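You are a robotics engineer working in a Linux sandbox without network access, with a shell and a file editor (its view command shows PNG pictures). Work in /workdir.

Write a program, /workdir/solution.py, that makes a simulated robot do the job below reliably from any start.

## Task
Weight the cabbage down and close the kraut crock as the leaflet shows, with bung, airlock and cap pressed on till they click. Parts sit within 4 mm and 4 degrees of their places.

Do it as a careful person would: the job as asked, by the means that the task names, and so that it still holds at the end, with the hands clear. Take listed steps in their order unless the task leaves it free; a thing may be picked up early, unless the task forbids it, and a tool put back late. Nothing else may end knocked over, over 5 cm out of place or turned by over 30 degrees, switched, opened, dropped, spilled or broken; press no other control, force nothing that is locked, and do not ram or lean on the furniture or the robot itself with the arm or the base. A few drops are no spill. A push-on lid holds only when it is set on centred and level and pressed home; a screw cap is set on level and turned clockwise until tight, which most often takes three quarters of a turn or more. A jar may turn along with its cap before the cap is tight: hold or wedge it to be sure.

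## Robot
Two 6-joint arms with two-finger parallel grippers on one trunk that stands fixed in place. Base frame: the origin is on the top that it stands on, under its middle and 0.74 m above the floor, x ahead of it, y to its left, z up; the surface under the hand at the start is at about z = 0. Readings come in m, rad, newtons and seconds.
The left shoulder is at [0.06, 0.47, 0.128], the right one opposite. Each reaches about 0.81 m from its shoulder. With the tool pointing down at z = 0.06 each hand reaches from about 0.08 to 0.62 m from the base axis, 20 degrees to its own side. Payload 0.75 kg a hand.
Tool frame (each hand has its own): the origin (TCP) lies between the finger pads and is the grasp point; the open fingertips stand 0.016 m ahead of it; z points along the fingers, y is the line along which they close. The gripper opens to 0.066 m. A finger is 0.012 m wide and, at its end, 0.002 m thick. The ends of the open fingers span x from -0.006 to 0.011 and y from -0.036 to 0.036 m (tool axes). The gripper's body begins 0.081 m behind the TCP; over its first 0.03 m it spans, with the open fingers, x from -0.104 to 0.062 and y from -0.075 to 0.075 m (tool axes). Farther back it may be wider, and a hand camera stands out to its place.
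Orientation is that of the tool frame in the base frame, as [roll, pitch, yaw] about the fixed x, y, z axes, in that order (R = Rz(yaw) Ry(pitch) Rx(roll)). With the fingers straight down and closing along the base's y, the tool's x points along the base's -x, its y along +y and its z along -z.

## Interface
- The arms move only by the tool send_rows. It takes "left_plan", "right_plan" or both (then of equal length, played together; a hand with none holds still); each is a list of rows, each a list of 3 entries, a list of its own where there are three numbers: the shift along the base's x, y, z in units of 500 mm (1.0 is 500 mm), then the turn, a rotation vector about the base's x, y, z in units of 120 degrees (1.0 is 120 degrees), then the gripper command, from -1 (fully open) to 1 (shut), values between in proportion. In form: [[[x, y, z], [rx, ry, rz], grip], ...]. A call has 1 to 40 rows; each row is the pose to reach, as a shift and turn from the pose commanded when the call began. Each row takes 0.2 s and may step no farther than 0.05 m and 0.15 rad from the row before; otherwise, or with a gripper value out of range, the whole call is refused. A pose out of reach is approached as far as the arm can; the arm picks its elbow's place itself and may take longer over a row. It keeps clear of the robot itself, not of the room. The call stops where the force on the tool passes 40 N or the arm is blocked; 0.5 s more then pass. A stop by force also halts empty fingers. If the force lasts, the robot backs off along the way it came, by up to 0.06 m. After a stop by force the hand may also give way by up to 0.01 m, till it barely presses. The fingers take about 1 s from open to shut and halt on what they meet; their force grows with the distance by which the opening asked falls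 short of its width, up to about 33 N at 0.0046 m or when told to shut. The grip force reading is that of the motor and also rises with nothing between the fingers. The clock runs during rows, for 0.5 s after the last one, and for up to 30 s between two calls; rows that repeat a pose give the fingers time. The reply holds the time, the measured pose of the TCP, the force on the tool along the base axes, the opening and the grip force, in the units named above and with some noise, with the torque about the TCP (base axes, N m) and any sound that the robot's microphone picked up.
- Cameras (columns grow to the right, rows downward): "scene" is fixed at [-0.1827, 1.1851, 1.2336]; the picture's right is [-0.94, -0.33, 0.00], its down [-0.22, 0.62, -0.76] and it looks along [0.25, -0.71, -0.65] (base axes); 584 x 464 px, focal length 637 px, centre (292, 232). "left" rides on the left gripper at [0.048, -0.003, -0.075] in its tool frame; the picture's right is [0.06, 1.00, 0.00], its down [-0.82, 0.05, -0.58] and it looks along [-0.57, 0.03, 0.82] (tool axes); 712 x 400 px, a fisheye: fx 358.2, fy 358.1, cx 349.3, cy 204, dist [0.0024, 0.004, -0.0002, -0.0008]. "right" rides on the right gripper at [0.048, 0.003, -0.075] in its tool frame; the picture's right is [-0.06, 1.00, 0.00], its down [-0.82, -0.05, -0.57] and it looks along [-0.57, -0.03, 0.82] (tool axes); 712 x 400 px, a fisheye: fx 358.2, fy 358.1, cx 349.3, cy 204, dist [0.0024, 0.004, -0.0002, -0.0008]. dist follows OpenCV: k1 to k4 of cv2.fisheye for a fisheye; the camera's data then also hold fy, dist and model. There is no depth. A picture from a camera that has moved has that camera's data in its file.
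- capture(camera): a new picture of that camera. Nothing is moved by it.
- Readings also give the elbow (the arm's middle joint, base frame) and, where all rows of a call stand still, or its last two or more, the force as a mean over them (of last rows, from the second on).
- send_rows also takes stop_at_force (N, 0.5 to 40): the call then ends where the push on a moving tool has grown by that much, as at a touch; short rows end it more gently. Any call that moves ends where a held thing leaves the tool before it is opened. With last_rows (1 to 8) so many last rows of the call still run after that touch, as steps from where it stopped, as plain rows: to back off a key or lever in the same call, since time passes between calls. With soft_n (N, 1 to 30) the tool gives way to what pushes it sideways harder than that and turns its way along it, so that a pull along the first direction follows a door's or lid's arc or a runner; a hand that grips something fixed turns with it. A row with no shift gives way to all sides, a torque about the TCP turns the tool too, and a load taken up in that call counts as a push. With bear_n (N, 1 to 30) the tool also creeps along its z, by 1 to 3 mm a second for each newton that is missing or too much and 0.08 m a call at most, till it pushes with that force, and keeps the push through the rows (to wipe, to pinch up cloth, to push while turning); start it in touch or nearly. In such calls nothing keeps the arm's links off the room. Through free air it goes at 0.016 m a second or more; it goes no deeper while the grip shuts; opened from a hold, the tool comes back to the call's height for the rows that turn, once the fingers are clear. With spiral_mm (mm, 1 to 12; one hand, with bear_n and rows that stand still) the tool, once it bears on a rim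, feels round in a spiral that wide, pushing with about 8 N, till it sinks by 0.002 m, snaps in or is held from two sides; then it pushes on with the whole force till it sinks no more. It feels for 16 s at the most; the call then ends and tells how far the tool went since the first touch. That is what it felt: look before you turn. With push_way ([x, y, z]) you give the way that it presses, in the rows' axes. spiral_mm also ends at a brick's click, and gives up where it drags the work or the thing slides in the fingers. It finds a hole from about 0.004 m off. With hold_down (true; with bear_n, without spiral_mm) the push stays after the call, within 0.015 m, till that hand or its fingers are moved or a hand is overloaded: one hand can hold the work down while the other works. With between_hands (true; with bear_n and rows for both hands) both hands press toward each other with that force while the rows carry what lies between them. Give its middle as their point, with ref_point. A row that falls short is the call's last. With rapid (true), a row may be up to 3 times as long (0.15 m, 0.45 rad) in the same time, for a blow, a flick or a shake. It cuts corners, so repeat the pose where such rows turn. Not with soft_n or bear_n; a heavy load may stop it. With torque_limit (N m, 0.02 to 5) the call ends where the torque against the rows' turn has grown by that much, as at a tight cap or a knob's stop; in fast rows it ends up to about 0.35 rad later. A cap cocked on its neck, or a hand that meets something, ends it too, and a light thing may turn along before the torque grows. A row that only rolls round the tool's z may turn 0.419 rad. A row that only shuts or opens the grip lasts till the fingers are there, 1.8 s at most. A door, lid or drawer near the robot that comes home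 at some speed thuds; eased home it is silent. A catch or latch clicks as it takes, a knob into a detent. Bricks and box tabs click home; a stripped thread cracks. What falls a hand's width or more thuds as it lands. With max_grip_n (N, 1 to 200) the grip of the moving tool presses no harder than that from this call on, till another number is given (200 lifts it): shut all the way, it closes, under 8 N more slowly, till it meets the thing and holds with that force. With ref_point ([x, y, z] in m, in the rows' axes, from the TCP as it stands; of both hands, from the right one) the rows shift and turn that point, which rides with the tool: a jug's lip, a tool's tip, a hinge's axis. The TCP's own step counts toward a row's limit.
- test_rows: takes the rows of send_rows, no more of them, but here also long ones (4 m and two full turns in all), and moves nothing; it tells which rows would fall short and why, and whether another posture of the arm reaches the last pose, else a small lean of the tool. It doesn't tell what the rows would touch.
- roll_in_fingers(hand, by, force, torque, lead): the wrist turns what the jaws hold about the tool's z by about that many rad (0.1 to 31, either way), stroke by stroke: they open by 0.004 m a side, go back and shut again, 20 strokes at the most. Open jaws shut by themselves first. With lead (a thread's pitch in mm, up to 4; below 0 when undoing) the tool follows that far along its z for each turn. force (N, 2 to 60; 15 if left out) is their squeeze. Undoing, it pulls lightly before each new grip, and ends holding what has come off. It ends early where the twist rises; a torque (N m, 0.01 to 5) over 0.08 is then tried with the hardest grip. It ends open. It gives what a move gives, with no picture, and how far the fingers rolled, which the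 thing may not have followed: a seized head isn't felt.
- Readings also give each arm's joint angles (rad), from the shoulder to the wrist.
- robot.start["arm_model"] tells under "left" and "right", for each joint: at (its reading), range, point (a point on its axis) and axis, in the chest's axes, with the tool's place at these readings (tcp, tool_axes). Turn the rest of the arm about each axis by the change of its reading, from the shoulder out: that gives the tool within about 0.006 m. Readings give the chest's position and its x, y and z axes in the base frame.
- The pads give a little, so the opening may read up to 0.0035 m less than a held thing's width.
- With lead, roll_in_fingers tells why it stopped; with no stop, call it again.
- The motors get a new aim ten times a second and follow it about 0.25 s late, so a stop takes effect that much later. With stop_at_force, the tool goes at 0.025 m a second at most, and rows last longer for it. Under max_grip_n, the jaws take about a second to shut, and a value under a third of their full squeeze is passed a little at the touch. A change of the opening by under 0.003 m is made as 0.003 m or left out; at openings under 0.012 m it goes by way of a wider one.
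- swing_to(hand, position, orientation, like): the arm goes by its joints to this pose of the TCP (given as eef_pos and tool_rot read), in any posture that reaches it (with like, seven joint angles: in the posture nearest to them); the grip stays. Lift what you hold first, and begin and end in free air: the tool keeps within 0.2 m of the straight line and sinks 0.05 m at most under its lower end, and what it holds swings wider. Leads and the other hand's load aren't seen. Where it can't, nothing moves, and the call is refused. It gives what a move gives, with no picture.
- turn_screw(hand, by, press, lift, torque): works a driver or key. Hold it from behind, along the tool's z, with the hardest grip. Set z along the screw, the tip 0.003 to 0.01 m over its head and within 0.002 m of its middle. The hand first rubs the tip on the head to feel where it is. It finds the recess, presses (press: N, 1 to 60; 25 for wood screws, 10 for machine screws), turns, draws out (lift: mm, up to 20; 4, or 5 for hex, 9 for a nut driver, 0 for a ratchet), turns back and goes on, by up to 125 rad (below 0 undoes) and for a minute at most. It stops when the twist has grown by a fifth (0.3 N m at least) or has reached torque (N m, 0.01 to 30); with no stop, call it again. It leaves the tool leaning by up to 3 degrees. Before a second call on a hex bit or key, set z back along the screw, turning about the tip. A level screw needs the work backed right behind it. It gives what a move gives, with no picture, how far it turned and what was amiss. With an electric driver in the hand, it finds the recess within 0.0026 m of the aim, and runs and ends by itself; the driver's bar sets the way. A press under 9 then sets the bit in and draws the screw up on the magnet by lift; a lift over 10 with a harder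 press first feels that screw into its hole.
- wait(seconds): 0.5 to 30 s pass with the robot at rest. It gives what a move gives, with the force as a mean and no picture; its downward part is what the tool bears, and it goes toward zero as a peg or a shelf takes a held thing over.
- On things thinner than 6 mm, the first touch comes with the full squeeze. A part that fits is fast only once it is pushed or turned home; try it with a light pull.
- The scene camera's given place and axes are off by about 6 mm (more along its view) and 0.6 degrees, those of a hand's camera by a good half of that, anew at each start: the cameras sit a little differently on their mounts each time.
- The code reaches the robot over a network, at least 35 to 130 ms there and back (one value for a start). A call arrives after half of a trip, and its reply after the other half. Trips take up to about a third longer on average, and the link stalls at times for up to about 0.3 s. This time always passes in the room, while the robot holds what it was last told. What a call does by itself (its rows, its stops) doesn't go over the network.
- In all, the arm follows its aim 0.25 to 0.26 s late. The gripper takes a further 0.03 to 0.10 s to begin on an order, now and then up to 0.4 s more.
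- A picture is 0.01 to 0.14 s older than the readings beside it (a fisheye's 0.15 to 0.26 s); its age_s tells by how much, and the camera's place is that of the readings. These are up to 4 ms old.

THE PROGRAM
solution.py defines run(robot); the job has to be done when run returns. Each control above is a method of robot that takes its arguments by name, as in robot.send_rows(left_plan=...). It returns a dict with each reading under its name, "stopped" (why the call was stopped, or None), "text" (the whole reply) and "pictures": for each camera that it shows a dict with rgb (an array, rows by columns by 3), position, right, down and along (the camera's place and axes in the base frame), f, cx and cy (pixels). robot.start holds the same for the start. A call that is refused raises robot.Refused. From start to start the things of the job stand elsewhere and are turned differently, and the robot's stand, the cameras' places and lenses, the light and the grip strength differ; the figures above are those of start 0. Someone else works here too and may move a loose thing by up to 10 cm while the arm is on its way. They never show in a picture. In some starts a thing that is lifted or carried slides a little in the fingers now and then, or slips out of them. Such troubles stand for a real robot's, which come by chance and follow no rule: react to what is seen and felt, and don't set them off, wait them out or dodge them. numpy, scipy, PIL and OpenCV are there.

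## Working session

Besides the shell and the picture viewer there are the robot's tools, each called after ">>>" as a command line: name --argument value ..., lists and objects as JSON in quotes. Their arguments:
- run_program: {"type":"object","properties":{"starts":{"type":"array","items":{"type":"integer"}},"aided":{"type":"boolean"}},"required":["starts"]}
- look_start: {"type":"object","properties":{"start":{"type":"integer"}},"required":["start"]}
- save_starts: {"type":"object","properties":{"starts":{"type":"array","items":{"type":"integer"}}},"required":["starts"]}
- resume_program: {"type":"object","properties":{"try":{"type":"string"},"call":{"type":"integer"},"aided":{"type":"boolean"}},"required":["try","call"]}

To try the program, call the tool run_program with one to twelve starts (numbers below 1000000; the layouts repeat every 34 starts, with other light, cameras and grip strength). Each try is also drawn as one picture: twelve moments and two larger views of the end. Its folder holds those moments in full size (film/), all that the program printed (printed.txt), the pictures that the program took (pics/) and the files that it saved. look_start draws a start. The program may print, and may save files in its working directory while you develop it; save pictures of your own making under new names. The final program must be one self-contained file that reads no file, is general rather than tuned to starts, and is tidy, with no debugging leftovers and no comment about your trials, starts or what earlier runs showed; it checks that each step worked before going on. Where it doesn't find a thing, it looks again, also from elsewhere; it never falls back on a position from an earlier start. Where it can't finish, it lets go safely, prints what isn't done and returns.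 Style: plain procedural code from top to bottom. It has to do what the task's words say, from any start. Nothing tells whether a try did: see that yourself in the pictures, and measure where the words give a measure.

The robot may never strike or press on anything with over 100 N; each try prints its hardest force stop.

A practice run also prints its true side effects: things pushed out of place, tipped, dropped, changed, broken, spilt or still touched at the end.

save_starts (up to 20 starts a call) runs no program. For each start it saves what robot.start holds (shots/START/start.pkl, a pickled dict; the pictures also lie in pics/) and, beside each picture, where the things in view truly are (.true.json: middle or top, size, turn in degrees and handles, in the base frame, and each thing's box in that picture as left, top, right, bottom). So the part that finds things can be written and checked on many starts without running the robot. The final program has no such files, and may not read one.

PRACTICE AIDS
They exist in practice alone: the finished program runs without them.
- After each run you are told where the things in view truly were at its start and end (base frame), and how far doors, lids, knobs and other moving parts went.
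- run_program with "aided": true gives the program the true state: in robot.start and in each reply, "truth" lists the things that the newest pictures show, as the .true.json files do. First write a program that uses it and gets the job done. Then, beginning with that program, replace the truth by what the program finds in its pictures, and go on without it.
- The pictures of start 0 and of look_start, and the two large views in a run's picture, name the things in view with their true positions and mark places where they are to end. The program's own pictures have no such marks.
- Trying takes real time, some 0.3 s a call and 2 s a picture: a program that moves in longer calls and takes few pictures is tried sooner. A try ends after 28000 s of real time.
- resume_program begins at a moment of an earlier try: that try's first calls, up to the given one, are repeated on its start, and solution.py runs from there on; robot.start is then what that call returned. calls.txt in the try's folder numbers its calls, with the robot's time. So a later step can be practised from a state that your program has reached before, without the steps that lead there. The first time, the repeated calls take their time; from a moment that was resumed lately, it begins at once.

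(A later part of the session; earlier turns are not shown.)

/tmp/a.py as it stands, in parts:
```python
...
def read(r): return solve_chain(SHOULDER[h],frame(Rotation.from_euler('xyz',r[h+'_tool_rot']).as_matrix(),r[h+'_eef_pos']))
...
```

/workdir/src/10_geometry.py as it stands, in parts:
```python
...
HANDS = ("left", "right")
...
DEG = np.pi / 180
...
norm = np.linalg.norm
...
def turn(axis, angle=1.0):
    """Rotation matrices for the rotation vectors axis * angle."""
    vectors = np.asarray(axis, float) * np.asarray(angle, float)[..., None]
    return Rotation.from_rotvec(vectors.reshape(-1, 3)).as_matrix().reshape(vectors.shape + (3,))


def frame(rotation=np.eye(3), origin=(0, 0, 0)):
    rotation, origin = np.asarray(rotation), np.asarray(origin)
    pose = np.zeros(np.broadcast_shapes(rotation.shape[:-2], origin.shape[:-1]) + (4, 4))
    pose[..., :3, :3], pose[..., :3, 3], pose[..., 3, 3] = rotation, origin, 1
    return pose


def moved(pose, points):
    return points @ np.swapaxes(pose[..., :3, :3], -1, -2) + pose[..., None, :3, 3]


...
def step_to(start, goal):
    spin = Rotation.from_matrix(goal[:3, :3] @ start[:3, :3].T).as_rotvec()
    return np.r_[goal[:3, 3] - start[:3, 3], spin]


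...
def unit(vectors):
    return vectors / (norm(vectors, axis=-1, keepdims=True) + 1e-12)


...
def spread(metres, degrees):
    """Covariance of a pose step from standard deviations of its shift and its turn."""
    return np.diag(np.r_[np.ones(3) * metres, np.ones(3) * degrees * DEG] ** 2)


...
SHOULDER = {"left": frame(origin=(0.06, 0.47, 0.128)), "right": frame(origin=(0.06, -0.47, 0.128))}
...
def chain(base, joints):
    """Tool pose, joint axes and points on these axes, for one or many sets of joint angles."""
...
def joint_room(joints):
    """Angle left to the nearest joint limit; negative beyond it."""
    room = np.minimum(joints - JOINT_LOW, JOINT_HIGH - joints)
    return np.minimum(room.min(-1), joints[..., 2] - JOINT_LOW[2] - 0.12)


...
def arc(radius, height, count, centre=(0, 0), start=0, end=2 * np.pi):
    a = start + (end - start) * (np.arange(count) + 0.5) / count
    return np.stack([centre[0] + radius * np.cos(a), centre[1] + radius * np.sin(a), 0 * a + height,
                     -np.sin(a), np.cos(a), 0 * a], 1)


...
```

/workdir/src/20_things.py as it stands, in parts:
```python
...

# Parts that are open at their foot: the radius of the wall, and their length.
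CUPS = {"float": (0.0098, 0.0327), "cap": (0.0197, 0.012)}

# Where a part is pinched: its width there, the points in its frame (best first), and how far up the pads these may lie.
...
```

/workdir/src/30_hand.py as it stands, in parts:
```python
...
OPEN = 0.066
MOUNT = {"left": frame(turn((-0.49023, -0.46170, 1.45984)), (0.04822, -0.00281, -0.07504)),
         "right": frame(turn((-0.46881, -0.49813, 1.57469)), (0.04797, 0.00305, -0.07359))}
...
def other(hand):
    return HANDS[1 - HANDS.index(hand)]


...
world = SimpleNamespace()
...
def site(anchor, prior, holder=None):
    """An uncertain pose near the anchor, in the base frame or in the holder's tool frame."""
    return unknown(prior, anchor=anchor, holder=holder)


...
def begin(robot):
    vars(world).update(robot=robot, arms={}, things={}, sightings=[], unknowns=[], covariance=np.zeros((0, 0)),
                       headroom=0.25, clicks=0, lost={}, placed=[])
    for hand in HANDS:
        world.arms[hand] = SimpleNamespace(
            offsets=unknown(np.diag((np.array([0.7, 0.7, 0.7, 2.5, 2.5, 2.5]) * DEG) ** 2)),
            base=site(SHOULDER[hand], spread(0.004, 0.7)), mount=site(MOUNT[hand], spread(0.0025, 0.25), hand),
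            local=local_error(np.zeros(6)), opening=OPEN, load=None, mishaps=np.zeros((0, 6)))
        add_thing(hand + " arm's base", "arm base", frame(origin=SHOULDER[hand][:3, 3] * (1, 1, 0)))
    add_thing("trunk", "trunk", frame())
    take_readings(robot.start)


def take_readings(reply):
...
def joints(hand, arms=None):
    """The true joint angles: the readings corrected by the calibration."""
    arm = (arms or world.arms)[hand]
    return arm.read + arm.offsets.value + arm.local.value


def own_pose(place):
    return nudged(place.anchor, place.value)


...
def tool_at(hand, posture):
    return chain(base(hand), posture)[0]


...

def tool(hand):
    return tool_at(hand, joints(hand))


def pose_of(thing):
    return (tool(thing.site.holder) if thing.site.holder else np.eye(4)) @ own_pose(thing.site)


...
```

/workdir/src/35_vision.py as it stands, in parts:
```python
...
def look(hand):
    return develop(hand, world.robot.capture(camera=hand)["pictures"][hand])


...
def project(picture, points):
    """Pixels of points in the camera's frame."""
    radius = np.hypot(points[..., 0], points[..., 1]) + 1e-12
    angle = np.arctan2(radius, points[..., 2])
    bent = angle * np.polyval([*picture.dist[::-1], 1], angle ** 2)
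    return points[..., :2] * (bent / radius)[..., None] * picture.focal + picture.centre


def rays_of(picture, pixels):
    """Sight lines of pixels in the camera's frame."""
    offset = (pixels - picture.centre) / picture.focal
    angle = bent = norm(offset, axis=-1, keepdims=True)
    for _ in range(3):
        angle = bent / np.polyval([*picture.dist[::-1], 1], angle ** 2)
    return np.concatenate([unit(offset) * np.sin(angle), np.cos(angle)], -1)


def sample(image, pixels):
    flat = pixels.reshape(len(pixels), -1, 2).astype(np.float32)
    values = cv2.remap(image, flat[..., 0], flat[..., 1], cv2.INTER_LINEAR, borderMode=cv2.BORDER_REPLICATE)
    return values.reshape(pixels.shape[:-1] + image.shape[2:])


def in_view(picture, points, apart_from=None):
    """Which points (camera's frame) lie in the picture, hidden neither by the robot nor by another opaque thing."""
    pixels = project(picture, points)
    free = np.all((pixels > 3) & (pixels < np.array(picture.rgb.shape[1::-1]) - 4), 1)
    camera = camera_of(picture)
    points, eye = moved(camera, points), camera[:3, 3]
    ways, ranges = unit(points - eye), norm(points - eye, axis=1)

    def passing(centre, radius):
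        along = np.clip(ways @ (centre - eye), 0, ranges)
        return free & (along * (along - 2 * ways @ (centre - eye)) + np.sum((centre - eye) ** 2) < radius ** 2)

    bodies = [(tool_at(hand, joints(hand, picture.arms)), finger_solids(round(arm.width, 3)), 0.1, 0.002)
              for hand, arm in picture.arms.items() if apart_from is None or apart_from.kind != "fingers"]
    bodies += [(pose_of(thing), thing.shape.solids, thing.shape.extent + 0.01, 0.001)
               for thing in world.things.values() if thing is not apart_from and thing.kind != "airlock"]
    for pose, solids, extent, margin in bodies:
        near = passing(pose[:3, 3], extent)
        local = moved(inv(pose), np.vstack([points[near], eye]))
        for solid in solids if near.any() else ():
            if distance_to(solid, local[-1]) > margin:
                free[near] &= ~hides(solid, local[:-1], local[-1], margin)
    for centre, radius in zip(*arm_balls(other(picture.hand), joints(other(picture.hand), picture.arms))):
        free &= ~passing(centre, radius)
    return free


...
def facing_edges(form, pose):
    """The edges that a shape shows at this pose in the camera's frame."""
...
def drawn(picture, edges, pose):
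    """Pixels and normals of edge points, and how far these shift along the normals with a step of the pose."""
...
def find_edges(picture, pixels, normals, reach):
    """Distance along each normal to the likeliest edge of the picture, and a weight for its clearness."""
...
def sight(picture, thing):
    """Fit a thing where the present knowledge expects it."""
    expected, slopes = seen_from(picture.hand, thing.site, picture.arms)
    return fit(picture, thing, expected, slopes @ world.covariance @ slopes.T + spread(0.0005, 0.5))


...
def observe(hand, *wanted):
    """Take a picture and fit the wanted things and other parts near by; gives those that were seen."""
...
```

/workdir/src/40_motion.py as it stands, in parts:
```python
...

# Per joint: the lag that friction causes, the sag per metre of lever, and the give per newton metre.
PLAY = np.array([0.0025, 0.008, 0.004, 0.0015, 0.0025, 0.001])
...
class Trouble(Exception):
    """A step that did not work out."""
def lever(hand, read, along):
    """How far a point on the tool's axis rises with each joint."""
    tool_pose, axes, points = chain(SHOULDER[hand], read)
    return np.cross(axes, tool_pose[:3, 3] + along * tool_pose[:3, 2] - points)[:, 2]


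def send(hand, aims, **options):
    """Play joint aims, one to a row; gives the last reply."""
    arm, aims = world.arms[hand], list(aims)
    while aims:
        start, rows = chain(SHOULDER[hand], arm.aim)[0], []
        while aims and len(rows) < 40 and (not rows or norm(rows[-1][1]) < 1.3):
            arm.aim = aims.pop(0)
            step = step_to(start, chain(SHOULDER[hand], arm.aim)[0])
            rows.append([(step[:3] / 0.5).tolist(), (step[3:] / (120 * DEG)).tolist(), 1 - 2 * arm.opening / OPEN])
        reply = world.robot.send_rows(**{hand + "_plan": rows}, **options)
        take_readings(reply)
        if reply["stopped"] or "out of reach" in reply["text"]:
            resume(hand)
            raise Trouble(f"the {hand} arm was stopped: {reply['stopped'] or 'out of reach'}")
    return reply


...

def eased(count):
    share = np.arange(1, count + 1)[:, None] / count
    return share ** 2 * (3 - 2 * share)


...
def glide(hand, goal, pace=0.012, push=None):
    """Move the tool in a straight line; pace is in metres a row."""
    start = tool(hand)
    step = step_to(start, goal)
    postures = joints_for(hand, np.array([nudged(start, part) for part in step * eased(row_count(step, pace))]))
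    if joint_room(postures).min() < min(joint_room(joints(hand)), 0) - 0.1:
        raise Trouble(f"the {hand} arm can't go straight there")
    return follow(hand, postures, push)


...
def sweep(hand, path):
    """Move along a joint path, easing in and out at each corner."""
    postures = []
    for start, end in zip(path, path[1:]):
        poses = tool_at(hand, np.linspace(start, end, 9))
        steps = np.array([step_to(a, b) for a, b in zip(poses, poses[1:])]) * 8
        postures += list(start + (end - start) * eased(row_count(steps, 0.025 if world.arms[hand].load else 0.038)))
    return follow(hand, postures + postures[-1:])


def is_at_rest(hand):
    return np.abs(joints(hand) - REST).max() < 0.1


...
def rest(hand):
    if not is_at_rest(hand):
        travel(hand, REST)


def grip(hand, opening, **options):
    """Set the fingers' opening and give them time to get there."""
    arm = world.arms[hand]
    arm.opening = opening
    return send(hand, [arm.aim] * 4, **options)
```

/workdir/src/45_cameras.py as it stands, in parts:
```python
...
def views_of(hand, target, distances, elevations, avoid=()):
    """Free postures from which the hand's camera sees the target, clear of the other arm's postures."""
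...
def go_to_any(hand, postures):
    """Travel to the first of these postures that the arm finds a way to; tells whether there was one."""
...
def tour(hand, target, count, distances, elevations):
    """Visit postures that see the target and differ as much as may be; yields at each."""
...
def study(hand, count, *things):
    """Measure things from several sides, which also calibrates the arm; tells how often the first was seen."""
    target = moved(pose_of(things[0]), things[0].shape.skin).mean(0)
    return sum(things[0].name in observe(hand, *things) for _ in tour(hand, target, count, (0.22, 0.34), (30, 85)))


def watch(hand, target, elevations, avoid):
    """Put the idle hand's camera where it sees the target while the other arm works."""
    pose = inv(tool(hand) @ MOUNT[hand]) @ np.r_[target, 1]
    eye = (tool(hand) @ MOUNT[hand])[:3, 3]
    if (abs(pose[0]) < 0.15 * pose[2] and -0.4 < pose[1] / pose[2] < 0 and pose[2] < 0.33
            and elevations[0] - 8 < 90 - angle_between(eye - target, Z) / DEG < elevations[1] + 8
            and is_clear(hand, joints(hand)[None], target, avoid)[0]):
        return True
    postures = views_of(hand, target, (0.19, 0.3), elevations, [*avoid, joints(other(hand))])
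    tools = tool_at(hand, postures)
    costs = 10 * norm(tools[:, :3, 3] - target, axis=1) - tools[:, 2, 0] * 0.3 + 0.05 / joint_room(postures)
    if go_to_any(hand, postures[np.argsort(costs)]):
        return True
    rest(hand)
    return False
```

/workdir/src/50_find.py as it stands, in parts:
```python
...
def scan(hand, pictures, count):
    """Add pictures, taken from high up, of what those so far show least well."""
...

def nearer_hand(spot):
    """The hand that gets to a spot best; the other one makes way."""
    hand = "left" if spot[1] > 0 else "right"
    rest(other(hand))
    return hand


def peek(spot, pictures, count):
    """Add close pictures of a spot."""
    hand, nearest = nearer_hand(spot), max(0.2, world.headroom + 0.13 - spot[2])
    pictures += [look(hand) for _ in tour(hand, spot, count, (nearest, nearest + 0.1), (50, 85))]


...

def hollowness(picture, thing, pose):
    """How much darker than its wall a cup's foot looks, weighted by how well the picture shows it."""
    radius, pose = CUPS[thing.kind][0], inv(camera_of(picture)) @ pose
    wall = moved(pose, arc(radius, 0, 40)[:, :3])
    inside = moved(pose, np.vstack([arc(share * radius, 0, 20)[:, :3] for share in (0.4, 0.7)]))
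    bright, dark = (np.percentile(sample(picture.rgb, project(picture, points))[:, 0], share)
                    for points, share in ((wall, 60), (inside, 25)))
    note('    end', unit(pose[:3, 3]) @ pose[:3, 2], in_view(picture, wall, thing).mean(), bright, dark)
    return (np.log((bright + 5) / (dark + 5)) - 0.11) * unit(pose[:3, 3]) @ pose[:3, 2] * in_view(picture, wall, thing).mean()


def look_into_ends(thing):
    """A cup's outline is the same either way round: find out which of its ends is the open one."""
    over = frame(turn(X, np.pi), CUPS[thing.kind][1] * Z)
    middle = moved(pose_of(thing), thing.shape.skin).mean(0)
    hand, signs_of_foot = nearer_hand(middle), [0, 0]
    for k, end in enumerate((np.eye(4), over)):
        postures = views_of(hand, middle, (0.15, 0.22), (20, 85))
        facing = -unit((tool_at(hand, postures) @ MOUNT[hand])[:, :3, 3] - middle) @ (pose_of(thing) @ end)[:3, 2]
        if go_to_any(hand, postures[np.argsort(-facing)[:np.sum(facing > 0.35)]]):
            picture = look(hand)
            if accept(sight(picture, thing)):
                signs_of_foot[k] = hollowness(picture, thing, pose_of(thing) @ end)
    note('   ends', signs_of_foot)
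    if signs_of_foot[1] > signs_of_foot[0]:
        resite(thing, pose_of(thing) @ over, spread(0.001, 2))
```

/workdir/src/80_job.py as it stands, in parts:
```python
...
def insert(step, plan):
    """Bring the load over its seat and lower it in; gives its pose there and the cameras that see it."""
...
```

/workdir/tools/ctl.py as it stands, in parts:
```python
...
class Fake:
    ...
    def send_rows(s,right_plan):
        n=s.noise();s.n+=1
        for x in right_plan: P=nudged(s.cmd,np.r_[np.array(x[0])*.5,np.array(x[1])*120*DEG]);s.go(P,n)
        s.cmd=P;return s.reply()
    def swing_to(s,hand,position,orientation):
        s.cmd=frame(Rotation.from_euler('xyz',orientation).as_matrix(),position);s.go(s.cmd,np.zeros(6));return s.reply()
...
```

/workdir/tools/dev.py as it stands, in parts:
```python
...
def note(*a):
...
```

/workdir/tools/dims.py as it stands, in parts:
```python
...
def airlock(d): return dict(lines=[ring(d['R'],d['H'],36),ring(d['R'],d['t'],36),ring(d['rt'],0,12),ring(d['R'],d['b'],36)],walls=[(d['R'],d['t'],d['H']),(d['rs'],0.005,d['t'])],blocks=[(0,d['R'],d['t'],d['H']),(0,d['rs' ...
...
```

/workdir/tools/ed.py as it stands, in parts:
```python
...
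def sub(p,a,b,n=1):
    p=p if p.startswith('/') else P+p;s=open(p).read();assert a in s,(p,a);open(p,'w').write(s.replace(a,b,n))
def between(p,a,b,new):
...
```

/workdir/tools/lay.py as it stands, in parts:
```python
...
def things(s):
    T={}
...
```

```bash
cd /workdir && for f in tools/dev.py tools/build.py tools/ed.py tools/lib.py tools/ctl.py tools/stem.py tools/ends.py tools/rep.py tools/truthchk.py tools/again.py exp/full.py exp/drops.py; do echo "=== $f"; cat $f; done
```

```text
=== tools/dev.py
"""dev helpers appended to the sources"""
import pickle,os
KIND={'kraut crock':'crock','wooden follower':'follower','half weight':'weight','rubber gasket':'gasket','crock lid':'lid','rubber bung':'bung','red float':'float','airlock cap':'cap','airlock':'airlock','drying block':'block','pickling salt box':'salt box','kraut tamper':'tamper','cabbage':'cabbage','leaflet':'leaflet','ring rest':'rest'}
def truth_pose(t):
    k=KIND[t['name']];c=np.array(t['centre']);R=turn(Z,t['yaw']*DEG)
    if k=='airlock' and t['tilt']>45:
        z=-R[:,0];return frame(np.array([np.cross(Z,z),Z,z]).T,c-z*0.041)
    if k=='weight': return frame(R,[*(c-R@[0,0.030,0])[:2],t['foot_top_z'][0]])
    return frame(R,[c[0],c[1],t['foot_top_z'][0]])
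def truth_things(lists):
    seen={}
    for L in lists:
        for t in L:
            if t['name'] in KIND: seen[(t['name'],tuple(np.round(t['centre'],2)))]=t
    out={}
    for t in seen.values():
        k=KIND[t['name']];T=truth_pose(t)
        if any(kk==k and norm(TT[:3,3]-T[:3,3])<0.02 for kk,TT in out.values()): continue
        n=k if k not in('weight','cabbage') else k+str(1+sum(kk==k for kk,_ in out.values()));out[n]=(k,T)
    return out
class Rec:
    def __init__(s,robot): s.r=robot;s.start=robot.start;s.Refused=robot.Refused;s.log=[('start',{},robot.start,None)]
    def __getattr__(s,n):
        def f(**kw):
            r=getattr(s.r,n)(**kw);s.log.append((n,kw,r,{h:(getattr(a,'aim',None),a.offsets.value.copy()) for h,a in world.arms.items()}));return r
        return f
    def save(s): pickle.dump(s.log,open('rec.pkl','wb'))
import time as _time
T0=_time.time()
def note(*a):
    if hasattr(world.robot,'log'): _print(f'[{len(world.robot.log)-1} {_time.time()-T0:.0f}s]',*[np.round(x,1) if isinstance(x,np.ndarray) else round(x,4) if isinstance(x,float) else x for x in a],flush=True,file=open('log.txt','a'))
_print=print
def print(*a,**k):
    _print(*a,**k)
    if hasattr(getattr(world,'robot',None),'log'):
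        _print(*a,file=open('log.txt','a'),flush=True)
        w=dict(vars(world));w.pop('robot');pickle.dump(w,open(f'world_{len(world.robot.log)-1}.pkl','wb'))
np.set_printoptions(suppress=True,linewidth=200)
def truth_now(robot,kinds=None):
    r=[r for _,_,r,_ in robot.log if 'truth' in r][-1];return r['truth']
def aided_survey(robot):
    tr=[robot.start['truth']]
    for h,s in(('left',1),('right',-1)):
        resume(h);q=joints(h).copy();q[1:]=REST[1:];sweep(h,[joints(h),q]);tr.append(robot.capture(camera=h)['truth'])
        sweep(h,[joints(h),REST]);p=look(h);tr.append(truth_now(robot))
        f=SimpleNamespace(name='fingers',kind='fingers',shape=fingers_shape(world.arms[h].width),site=site(np.eye(4),spread(1e-4,0.05),h))
        print('fingers',accept(sight(p,f)))
    tr.append(robot.capture(camera='scene')['truth'])
    for h,s in(('left',-1),('right',1)):
        sweep(h,[joints(h),REST+(s*0.8,0,0,0,-0.3,0)]);tr.append(robot.capture(camera=h)['truth']);sweep(h,[joints(h),REST])
    for n,(k,T) in truth_things(tr).items():
        add_thing(n,k,T,spread([.003,.003,.0003],[.1,.1,1]) if k!='airlock' else spread([.003,.003,.0005],[1,1,2]))
    T=world.things
    if 'rest' not in T: add_thing('rest','rest',frame(pose_of(T['gasket'])[:3,:3],pose_of(T['gasket'])[:3,3]*(1,1,0)))
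    print(list(world.things))
_accept=accept
def accept(s):
    g=_accept(s)
    if s is not None and VERB[0]: print('      ',s.hand,[t.name for t in world.things.values() if t.site is s.site],f'q{s.quality:.2f} s{s.surprise:.0f} v{s.share:.2f}',g)
    return g
VERB=[0]
def compare(robot,name):
    if not any('truth' in r for _,_,r,_ in robot.log[-3:]): return
    t=world.things[name];P=pose_of(t);c=[x for x in truth_now(robot) if KIND.get(x['name'])==t.kind]
    if c:
        x=min(c,key=lambda x:norm(np.array(x['centre'])-P[:3,3]));note('   TRUTH',name,x['centre'],x['foot_top_z'],'tilt',x['tilt'],'yaw',x['yaw'],'| est',np.round(P[:3,3]*1e3,1),'tilt',round(angle_between(P[:3,2],Z)/DEG,1))

_follow=follow;TRACK=[0]
def follow(hand,postures,push=None):
    a=tool(hand);r=_follow(hand,postures,push);arm=world.arms[hand]
    if TRACK[0]:
        G=tool_at(hand,postures[-1]);note('         trk',hand[0],len(postures),'move',step_to(a,G)[:3]*1e3,'miss',step_to(G,tool(hand))*1e3,'q',(joints(hand)-postures[-1])*1e3,'bias',arm.bias*1e3,'F',arm.force)
    return r

def aided_refind(robot,t):
    for h in HANDS:
        tr=[x for x in robot.capture(camera=h)['truth'] if KIND.get(x['name'])==t.kind]
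        if tr:
            x=min(tr,key=lambda x:norm(np.array(x['centre'])-pose_of(t)[:3,3]));print('REFOUND',x);resite(t,truth_pose(x),spread(.002,1));return
=== tools/build.py
import glob,sys
src=''.join(open(f).read() for f in sorted(glob.glob('/workdir/src/*.py')))
if len(sys.argv)>1: src+='\n\n'+open('/workdir/tools/dev.py').read()+'\n'+open(sys.argv[1]).read()
open('/workdir/solution.py','w').write(src)
=== tools/ed.py
P='/workdir/src/'
def sub(p,a,b,n=1):
    p=p if p.startswith('/') else P+p;s=open(p).read();assert a in s,(p,a);open(p,'w').write(s.replace(a,b,n))
def between(p,a,b,new):
    p=p if p.startswith('/') else P+p;s=open(p).read();i=s.index(a);j=s.index(b,i) if b else len(s);open(p,'w').write(s[:i]+new+s[j:])
=== tools/lib.py
import glob
for _f in sorted(glob.glob('/workdir/src/*.py'))+['/workdir/tools/dev.py','/workdir/tools/models.py']: exec(compile(open(_f).read(),_f,'exec'))
np.set_printoptions(suppress=True,linewidth=170,precision=2)
=== tools/ctl.py
# offline test of the joint control against the fitted friction model
exec(open('/workdir/tools/lib.py').read())
import sys
R=np.random.default_rng(1)
class Fake:
    def __init__(s,q):
        s.q=q.copy();s.cmd=chain(SHOULDER['right'],q)[0];s.ks=R.normal(1,.06,6);s.kh=R.normal(1,.08,6);s.n=0
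        s.start=s.reply()
    def reply(s):
        T=chain(SHOULDER['right'],s.q)[0];r={'stopped':None,'text':''}
        for h in HANDS: r|={h+'_tool_rot':Rotation.from_matrix(T[:3,:3]).as_euler('xyz'),h+'_eef_pos':T[:3,3],h+'_width':.02,h+'_grasp_force':30,h+'_contact_force':[0,0,0]}
        return r
    def go(s,P,noise):
        a=solve_chain(SHOULDER['right'],nudged(P,noise));T,ax,pt=chain(SHOULDER['right'],s.q)
        L=lambda p:np.cross(ax,p-pt)[:,2];l0,wr,el=L(T[:3,3]),L(pt[3]),L(pt[2])
        sag=np.array([0,-.0022+.0109*l0[1]+.0165*wr[1]+.024*el[1],.001+.0097*l0[2]+.022*wr[2],.0375*l0[3],.0164*l0[4],0])*s.ks
        h=(np.array([.0025,.0017,.0044,.002,.003,.0029])+np.array([0,.63,.33,.23,0,0])*np.abs(sag))*s.kh
        s.q=np.clip(s.q,a-sag-h,a-sag+h)
    def noise(s): return R.normal(0,1,6)*([.00045]*3+[.0025]*3)
    def send_rows(s,right_plan):
        n=s.noise();s.n+=1
        for x in right_plan: P=nudged(s.cmd,np.r_[np.array(x[0])*.5,np.array(x[1])*120*DEG]);s.go(P,n)
        s.cmd=P;return s.reply()
    def swing_to(s,hand,position,orientation):
        s.cmd=frame(Rotation.from_euler('xyz',orientation).as_matrix(),position);s.go(s.cmd,np.zeros(6));return s.reply()
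POST=[(1.2,.4,1.,.1,1.1,-.2),(1.3,.7,.8,-.2,1.3,-2.6),(1.1,.1,1.6,0,1.4,2.2),(.9,.1,1.9,1.2,1.1,-1.8),(.5,.4,2.,0,.9,0)]
def test(N=60):
    for q in POST:
        q=np.array(q);S=[];Lw=[];calls=[]
        for _ in range(N):
            f=Fake(q+R.normal(0,.2,6)*(1,.3,.3,1,.3,1)+(0,-.1,.2,0,0,0));begin(f);h='right';resume(h);G=tool_at(h,q)
            sweep(h,[joints(h),joints_for(h,shifted(G,.005*Z))]);glide(h,G)
            G=shifted(G,R.normal(0,.0015,3)-.007*Z);n=f.n;settle(h,G);calls.append(f.n-n);S.append(step_to(G,tool(h)))
            for k in range(5):
                A=G.copy();A[2,3]=tool(h)[2,3]-.003;follow(h,[joints_for(h,A)]*2);Lw.append(step_to(A,tool(h)))
        S,Lw=np.array(S)*1e3,np.array(Lw)*1e3;Q=lambda x:np.quantile(x,[.5,.95,1]).round(1)
        print(q[2],'settle calls %.1f'%np.mean(calls),'xy',Q(norm(S[:,:2],axis=1)),'z',Q(np.abs(S[:,2])),'| lower xy',Q(norm(Lw[:,:2],axis=1)),'z',np.quantile(Lw[:,2],[0,.05,.5,.95,1]).round(1))
if __name__=='__main__': test()
=== tools/stem.py
exec(open('/workdir/tools/lib.py').read())
import sys
OVER=frame(turn(X,np.pi),0.109*Z)
def stem_support(picture,thing,pose):
    edges=shown_edges(picture,thing,pose)[0];edges=edges[edges[:,2]<0.025]
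    if len(edges)<12: return np.nan
    pixels,normals,_=drawn(picture,edges,pose);gaps,clear=find_edges(picture,pixels,normals,2)
    return np.mean(clear*np.exp(-(gaps/1.2)**2))
for d in sorted(glob.glob('/workdir/runs/02[013]_start*'))[int(sys.argv[1])::2]:
    L=pickle.load(open(d+'/rec.pkl','rb'));begin(SimpleNamespace(start=L[0][2]));off=L[-1][3];o=[]
    for h in HANDS: world.arms[h].offsets.value=off[h][1]
    for i,(n,kw,r,_) in enumerate(L):
        if n!='capture': take_readings(r);continue
        T=[t for t in r.get('truth',[]) if t['name']=='airlock' and t['tilt']>80 and t['centre'][2]<.02]
        if not T: continue
        h=kw['camera'];P=truth_pose(T[0]);cam=tool(h)@MOUNT[h];E_=inv(cam)@P;dist=norm(moved(E_,np.array([[0,0,.05]]))[0])
        if dist>0.3: continue
        pic=develop(h,r['pictures'][h]);t=add_thing('airlock','airlock',P)
        if shown_edges(pic,t,E_)[1]<.8: continue
        s=[fit(pic,t,E_@f,spread(.004,2)) for f in(np.eye(4),OVER)]
        if all(s): o.append('%.0f:%.0f/%.0f,%.0f/%.0f'%(dist*100,s[0].quality*100,s[1].quality*100,*[100*stem_support(pic,t,x.found) for x in s]))
    print(d[-3:],' '.join(o[:9]),flush=True)
=== tools/ends.py
exec(open('/workdir/tools/lib.py').read());exec(open('/workdir/tools/dropdata.py').read())
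import sys
crops=[];part=int(sys.argv[1]);k=0
for tag,name,hint,pics,tr in drop_cases(lambda n,tr:n in('float','cap')):
    k+=1
    if k%2!=part: continue
    if find(name,pics,[0]): print(tag,name,'missed');continue
    t=world.things[name];o=[]
    for e,end in enumerate((np.eye(4),frame(turn(X,np.pi),CUPS[name][1]*Z))):
        for p in pics:
            P=inv(camera_of(p))@pose_of(t)@end;fac=unit(P[:3,3])@P[:3,2]
            if fac>0.3 and shown_edges(p,t,inv(camera_of(p))@pose_of(t))[1]>.7:
                s=sight(p,t);P=s.found@end;r=CUPS[name][0]
                wall=project(p,moved(P,arc(r,0,40)[:,:3]));ins=project(p,moved(P,np.vstack([arc(sh*r,0,20)[:,:3] for sh in(.25,.5,.75)])))
                b,dk=np.percentile(sample(cv2.GaussianBlur(p.rgb,(0,0),.8),ins)[:,0],(85,15));v=np.log((b+5)/(dk+5));o.append('%d:%.2f@%.1f'%(e,v,fac))
                if tr['tilt']>20:
                    c=wall.mean(0).astype(int);im=cv2.copyMakeBorder(p.rgb,40,40,40,40,0)[c[1]:c[1]+80,c[0]:c[0]+80];im=cv2.resize(im,None,fx=1.5,fy=1.5,interpolation=cv2.INTER_CUBIC);cv2.putText(im,'%.2f'%v,(2,12),0,.45,(255,255,255),1);crops.append(im)
    print(tag,name,tr['tilt'],' '.join(o),flush=True)
pickle.dump(crops,open(f'/tmp/crops{part}.pkl','wb'))
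=== tools/rep.py
import os,sys,glob,re,pickle
# compact report of runs: python tools/rep.py 019 [start]
for d in sorted(glob.glob(f'/workdir/runs/{sys.argv[1]}_start{sys.argv[2] if len(sys.argv)>2 else "*"}'),key=lambda d:int(d.split('start')[1])):
    s=int(d.split('start')[1]);L=open(d+'/log.txt' if os.path.exists(d+'/log.txt') else d+'/printed.txt').read().split('\n');o=[];tm=''
    for l in L:
        m=re.match(r'\[(\d+) (\d+)s\] (.*)',l)
        if m:
            tm=m.group(2);x=m.group(3)
            if x.startswith('=='):
                w=x.split();o.append('| '+''.join(w[1:-2])[:3]+w[-3][-1]*(w[-3] in'12')+f':{float(w[-2]):.0f}'+('R' if w[-1]!='None' else ''))
            if x.startswith('seated?'):
                v=[float(a) for a in re.search(r'\[(.*)\]',x).group(1).split()];o.append(f'({(v[0]**2+v[1]**2)**.5:.1f},{v[2]:.1f},{float(x.split()[-1]):.1f}°)')
        elif l and not l.startswith('   '): o.append(f'<<{l[:130]}>>'.replace('the commanded pose is now the measured one','').replace('was stopped: stopped in ',''))
    print(f'{s}(L{s%34},{tm}s)',' '.join(o))
=== tools/truthchk.py
# python tools/truthchk.py 023 : last true pose of each part relative to the crock, and mover/slip events (aided runs)
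import sys,glob,pickle,numpy as np
Z={'wooden follower':.092,'half weight':.094,'rubber gasket':.124,'crock lid':.138,'rubber bung':.156,'airlock':.189,'red float':.207,'airlock cap':.227}
for d in sorted(glob.glob(f'/workdir/runs/{sys.argv[1]}_start{sys.argv[2] if len(sys.argv)>2 else "*"}')):
    L=pickle.load(open(d+'/rec.pkl','rb'));last={};W=[];ev=[];known={};near={};tcp=[]
    for i,(n,kw,r,_) in enumerate(L):
        if 'left_eef_pos' in r: tcp.append((i,np.array([r['left_eef_pos'],r['right_eef_pos']]),max(r['left_grasp_force'],r['right_grasp_force'])))
        T=r.get('truth',[]) if n in('capture','start') else []
        for t in T:
            if t['name']=='kraut crock': crock=np.array(t['centre'])
        for t in T:
            c=np.array(t['centre'])
            if t['name'] in Z and abs(c[2]-Z[t['name']])<.015 and np.hypot(*(c-crock)[:2])<.05:
                k=t['name']
                if k=='half weight':
                    a=np.radians(t['yaw']);c=c-.030*np.array([-np.sin(a),np.cos(a),0]);k='w1' if 'w1' not in last or abs((t['yaw']-last['w1'][2]+180)%360-180)<60 else 'w2'
                last[k]=(c-crock*(1,1,0)-(0,0,Z[t['name']]),t['tilt'],t['yaw'])
    o=d.split('_')[-1]+' '
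    for k in ['wooden follower','w1','w2',*list(Z)[2:]]:
        if k in last:
            e,ti,y=last[k];bad=np.linalg.norm(e)>.0034 or ti>3
            o+=f"{k.split()[-1][:3]} {np.linalg.norm(e)*1e3:.1f}/{ti}{'!!' if bad else ''} "
            if k=='w2': o+=f"(yaw {(y-last['w1'][2])%360-180:.0f}) "
        else: o+=k.split()[-1][:3]+' ---- '
    print(o)
=== tools/again.py
# replay a recorded run with its own solution.py; saves the world at the end / at a call:  python tools/again.py 020_start165 [call]
import sys,pickle,os
d='/workdir/runs/'+sys.argv[1];stop=int(sys.argv[2]) if len(sys.argv)>2 else 10**9
os.makedirs('/tmp/again',exist_ok=True);os.chdir('/tmp/again')
exec(open(d+'/solution.py').read())
L=pickle.load(open(d+'/rec.pkl','rb'))
class End(BaseException): pass
class Replay:
    class Refused(Exception): pass
    def __init__(s): s.i=1;s.start=L[0][2]
    def __getattr__(s,n):
        if n=='log': raise AttributeError(n)
        def f(**kw):
            if s.i>=min(len(L),stop+1): raise End
            name,kw0,r,_=L[s.i];assert name==n,(s.i,name,n);s.i+=1;return r
        return f
compare=lambda *a:None
try: _run(Replay())
except End: pass
w=dict(vars(world));w.pop('robot');pickle.dump(w,open(d+'/world_end.pkl','wb'))
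=== exp/full.py
_run=run
def run(robot):
    robot=Rec(robot)
    try: _run(robot)
    finally: robot.save()
=== exp/drops.py
def truth_of(robot,kind,near):
    c=[x for _,_,r,_ in robot.log[-12:] for x in r.get('truth',[]) if KIND.get(x['name'])==kind and x['foot_top_z'][0]<.04]
    return min(c[::-1],key=lambda x:round(norm(np.array(x['centre'])-near),1)) if c else None
def run(robot):
    robot=Rec(robot);begin(robot);R=np.random.default_rng(int(abs(robot.start['left_eef_pos'][1])*1e6));data=[]
    try:
        wake();survey()
        for name in ['gasket','weight 1','follower','lid','weight 2','cap','float','airlock','bung','gasket','cap','float','airlock','cap','float','bung']:
            if name not in world.things: continue
            thing=world.things[name];P=pose_of(thing)
            goal=frame(origin=pose_of(world.things['crock'])[:3,3]+(.14 if thing.kind in('gasket','lid','weight','follower') else .25)*Z)@SPINS
            plan=min(best_plans(thing,goal),key=lambda p:p.cost)
            if not np.isfinite(plan.cost): note('NOPLAN',name,P[:3,3],angle_between(P[:3,2],Z)/DEG);continue
            h=plan.hand;arm=world.arms[h]
            try:
                approach(plan)
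                if not pick(plan,thing): raise Trouble('not there')
                up=R.uniform(0,.07);side=np.r_[R.normal(0,.015,2),0]
                glide(h,shifted(tool(h),up*Z+side*up/.07),.025)
                hgt=pose_of(thing)[2,3];arm.opening=HOLDS[thing.kind][0]+R.uniform(.004,.012)
                glide(h,shifted(tool(h),.03*Z+side),.02);grip(h,0);note('DROP',name,round(hgt,3),arm.width)
            except Trouble as t: note('TROUBLE',name,t)
            if not arm.load: lose(thing)
            free_hands()
            if name not in world.lost: continue
            hint=world.lost.pop(name);pics=[];n0=len(robot.log);peek(hint*(1,1,0),pics,4)
            w=dict(vars(world));w.pop('robot');tr=truth_of(robot,thing.kind,hint)
            pickle.dump((w,name,hint,[(p.hand,p.arms) for p in pics],[i for i in range(n0,len(robot.log)) if robot.log[i][0]=='capture'],tr),open(f'drop_{n0}.pkl','wb'))
            for floor in floors_of(name)[::-1]:
                if not find(name,pics,floor): break
            got=name in world.things and pose_of(world.things[name])
            note('RESULT',name,tr and (tr['centre'],tr['tilt'],tr['foot_top_z']),'|',got is not False and ((got[:3,3]*1e3).round(),round(angle_between(got[:3,2],Z)/DEG)))
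            if got is False and tr: add_thing('x'+name,thing.kind,frame(origin=np.array(tr['centre'])))
            world.headroom=0
    except Trouble as t: print('END',t)
    finally: robot.save()
```

```bash
cd /workdir && cp -r src /tmp/src_023 && mkdir -p old && cp -r src old/src_023 && cat > /tmp/e1.py <<'EOF'
exec(open('/workdir/tools/ed.py').read())
# ---- motion
between('40_motion.py','# Per joint: the lag','REST =','''# Per joint: the sag per metre of lever, the lag that friction causes and its growth with the sag, and the give per newton metre.
SAG = np.array([0, 0.038, 0.028, 0.075, 0.032, 0])
PLAY = np.array([0.0024, 0, 0.0041, 0.0019, 0.0028, 0.0024])
DRAG = np.array([0, 0.7, 0.33, 0.19, 0, 0])
GIVE = np.array([0, 0.0022, 0.0022, 0.01, 0.006, 0])
''')
between('40_motion.py','def send(','def eased(','''def send(hand, aims):
    """Play joint aims, one to a row, with rows in between where the step is too long."""
    arm, aims = world.arms[hand], list(aims)
    while aims:
        aim, rows = arm.aim, []
        start = last = chain(SHOULDER[hand], aim)[0]
        while aims and len(rows) < 40 and (not rows or norm(rows[-1][1]) < 1.3):
            pose = chain(SHOULDER[hand], aims[0])[0]
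            stride, step = step_to(last, pose), step_to(start, pose)
            if norm(stride[:3]) > 0.048 or norm(stride[3:]) > 0.145:
                aims.insert(0, (aim + aims[0]) / 2)
            else:
                aim, last = aims.pop(0), pose
                rows.append([(step[:3] / 0.5).tolist(), (step[3:] / (120 * DEG)).tolist(), 1 - 2 * arm.opening / OPEN])
        reply = world.robot.send_rows(**{hand + "_plan": rows})
        arm.aim = aim
        take_readings(reply)
        if reply["stopped"] or "out of reach" in reply["text"]:
            resume(hand)
            raise Trouble(f"the {hand} arm was stopped: {reply['stopped'] or 'out of reach'}")


def resume(hand):
    """Command the arm to where it stands, so that its aim is known again."""
    arm = world.arms[hand]
    arm.aim, arm.lead, arm.bias = arm.read + SAG * lever(hand, arm.read, -0.1), np.zeros(6), np.zeros(6)
    pose = chain(SHOULDER[hand], arm.aim)[0]
    take_readings(world.robot.swing_to(hand=hand, position=pose[:3, 3].tolist(),
                                       orientation=Rotation.from_matrix(pose[:3, :3]).as_euler("xyz").tolist()))


def follow(hand, postures, push=None):
    """Move through true postures, aiming beyond them by what sag, friction and a downward push take."""
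    arm, aims, start = world.arms[hand], [], joints(hand)
    error, lead, last = start - arm.read, arm.lead, start
    for posture in postures:
        sag = SAG * lever(hand, posture - error, -0.1)
        play = PLAY + DRAG * np.abs(sag)
        lead = lead + (np.sign(posture - last) * play - lead) * np.minimum(np.abs(posture - last) / 0.002, 1)
        aims.append(posture - error + sag + lead + arm.bias - (push or 0) * GIVE * lever(hand, posture - error, 0.01))
        last = posture
    send(hand, aims + aims[-1:])
    if push is None:
        # A joint that moved lags by its friction; what else is off goes into the bias.
        lag = arm.aim - arm.read - sag - arm.bias
        held = np.abs(joints(hand) - start) < 0.003
        lead = np.where(held, np.clip(lag, -play, play), lead)
        arm.bias = np.clip(arm.bias + 0.15 * (lag - lead), -0.015, 0.015)
    arm.lead = lead


''')
sub('40_motion.py','    return follow(hand, postures, push)','    follow(hand, postures, push)')
sub('40_motion.py','    return follow(hand, postures + postures[-1:])','    follow(hand, postures + postures[-1:])')
between('40_motion.py','def grip(',None,'''def grip(hand, opening):
    """Set the fingers' opening and give them time to get there."""
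    arm = world.arms[hand]
    arm.opening = opening
    send(hand, [arm.aim] * 4)
''')
# ---- hand
sub('30_hand.py','''def tool(hand):
    return tool_at(hand, joints(hand))


def pose_of(thing):
    return (tool(thing.site.holder) if thing.site.holder else np.eye(4)) @ own_pose(thing.site)
''','''def tool(hand, arms=None):
    return tool_at(hand, joints(hand, arms))


def pose_of(thing, arms=None):
    return (tool(thing.site.holder, arms) if thing.site.holder else np.eye(4)) @ own_pose(thing.site)
''')
sub('30_hand.py','headroom=0.25, clicks=0, lost={}, placed=[])','headroom=0.25, clicks=0, lost={}, placed=[], studied=False)')
# ---- vision
between('35_vision.py','def rays_of','def sample','')
sub('35_vision.py','bodies = [(tool_at(hand, joints(hand, picture.arms)), finger','bodies = [(tool(hand, picture.arms), finger')
sub('35_vision.py','bodies += [(pose_of(thing), thing','bodies += [(pose_of(thing, picture.arms), thing')
# ---- cameras
sub('45_cameras.py','''which also calibrates the arm; tells how often the first was seen."""''','''which also calibrates the arm; tells for each side whether the first was seen."""''')
sub('45_cameras.py','return sum(things[0].name in observe(hand, *things) for _ in tour(hand, target, count, (0.22, 0.34), (30, 85)))',
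    'return [things[0].name in observe(hand, *things) for _ in tour(hand, target, count, (0.22, 0.34), (30, 85))]')
between('45_cameras.py','    postures = views_of(hand, target, (0.19, 0.3)','    rest(hand)','''    for bounds in (((0.19, 0.3), elevations), ((0.19, 0.38), (elevations[0] - 12, elevations[1] + 20))):
        postures = views_of(hand, target, *bounds, [*avoid, joints(other(hand))])
        tools = tool_at(hand, postures)
        costs = 10 * norm(tools[:, :3, 3] - target, axis=1) - tools[:, 2, 0] * 0.3 + 0.05 / joint_room(postures)
        if go_to_any(hand, postures[np.argsort(costs)]):
            return True
''')
# ---- things
sub('20_things.py','''# Parts that are open at their foot: the radius of the wall, and their length.
CUPS = {"float": (0.0098, 0.0327), "cap": (0.0197, 0.012)}
''','''CROCK_HEIGHT = 0.135
# Parts that are open at their foot, with the radius of their wall.
CUPS = {"float": 0.0098, "cap": 0.0197}
# Parts whose outline is much the same when turned over, with the height of their body's middle.
MIDDLES = {"float": 0.0164, "cap": 0.006, "airlock": 0.0545}
''')
# ---- find
between('50_find.py','def nearer_hand','def peek','''def nearer_hand(spot):
    """The empty hand that gets to a spot best; the other one makes way."""
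    hand = "left" if spot[1] > 0 else "right"
    hand = other(hand) if world.arms[hand].load else hand
    rest(other(hand))
    return hand


''')
sub('50_find.py','''        for hand in HANDS:
            scan(hand, pictures, 4)
''','''        for hand in HANDS:
            if not world.arms[hand].load:
                scan(hand, pictures, 4)
''')
between('50_find.py','def hollowness',None,'''def hollowness(picture, thing, pose):
    """How dark and uneven the opening at a cup's foot looks beside its wall."""
    radius = CUPS[thing.kind]
    wall, inside = (sample(picture.image, project(picture, moved(pose, points[:, :3])))[:, 0] for points in
                    (arc(radius, 0, 40), np.vstack([arc(share * radius, 0, 20) for share in (0.25, 0.5, 0.75)])))
    rim, light, dark = np.log(np.maximum([np.percentile(wall, 60), *np.percentile(inside, (85, 15))], 0) + 5)
    return rim + light - 2 * dark


def stem_support(picture, thing, pose):
    """How well the picture bears out the edges of the airlock's stem."""
    edges = facing_edges(thing.shape, pose)
    pixels, normals, _ = drawn(picture, edges[edges[:, 2] < 0.025], pose)
    gaps, clearness = find_edges(picture, pixels, normals, 2)
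    return np.mean(clearness * np.exp(-(gaps / 1.2) ** 2))


def look_at_ends(thing):
    """Find out at which of its ends a part has its foot: the opening of a cup, or the stem of the airlock."""
    pose, half = pose_of(thing), MIDDLES[thing.kind] * Z
    sites = thing.site, site(pose @ frame(turn(X, np.pi), 2 * half), spread(0.002, 2))
    middle, signs_of_foot = moved(pose, half)[0], [0.33, 0.33]
    sign_of_foot, best_facing = (hollowness, 1) if thing.kind in CUPS else (stem_support, 0.4)
    hand = nearer_hand(middle)
    postures = views_of(hand, middle, (0.15, 0.22), (20, 85))
    for k, thing.site in enumerate(sites):
        facing = unit(middle - (tool_at(hand, postures) @ MOUNT[hand])[:, :3, 3]) @ pose_of(thing)[:3, 2]
        order = np.argsort(np.abs(facing - best_facing))
        if go_to_any(hand, postures[order[facing[order] > 0.3]]):
            picture = look(hand)
            sighting = sight(picture, thing)
            if sighting and sighting.share > 0.6:
                signs_of_foot[k] = sign_of_foot(picture, thing, sighting.found)
    note('   ends', thing.name, np.array(signs_of_foot) * 100)
    thing.site = sites[np.argmax(signs_of_foot)]
''')
EOF
python /tmp/e1.py && grep -n "CUPS\|look_into_ends\|study(" src/*.py tools/*.py exp/*.py | cut -c1-170
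```

```text
src/20_things.py:92:CUPS = {"float": 0.0098, "cap": 0.0197}
src/45_cameras.py:59:def study(hand, count, *things):
src/50_find.py:122:    poses = poses[poses[:, 2, 2] > 0] if kind in ("gasket", *CUPS) else poses
src/50_find.py:226:    radius = CUPS[thing.kind]
src/50_find.py:246:    sign_of_foot, best_facing = (hollowness, 1) if thing.kind in CUPS else (stem_support, 0.4)
src/70_handling.py:135:    if observe(hand, thing).count(thing.name) + study(hand, 1, thing) < 2:
src/80_job.py:56:        counts.append(study(hand, 4, *(world.things[name] for name in ["crock", *world.placed])))
src/80_job.py:177:            seen += study(hand, 2, *wanted)
src/80_job.py:240:        elif name in CUPS:
src/80_job.py:241:            look_into_ends(thing)
tools/ends.py:9:    for e,end in enumerate((np.eye(4),frame(turn(X,np.pi),CUPS[name][1]*Z))):
tools/ends.py:13:                s=sight(p,t);P=s.found@end;r=CUPS[name][0]
exp/all1.py:37:            study(h,T['crock'],4);rest(h)
```

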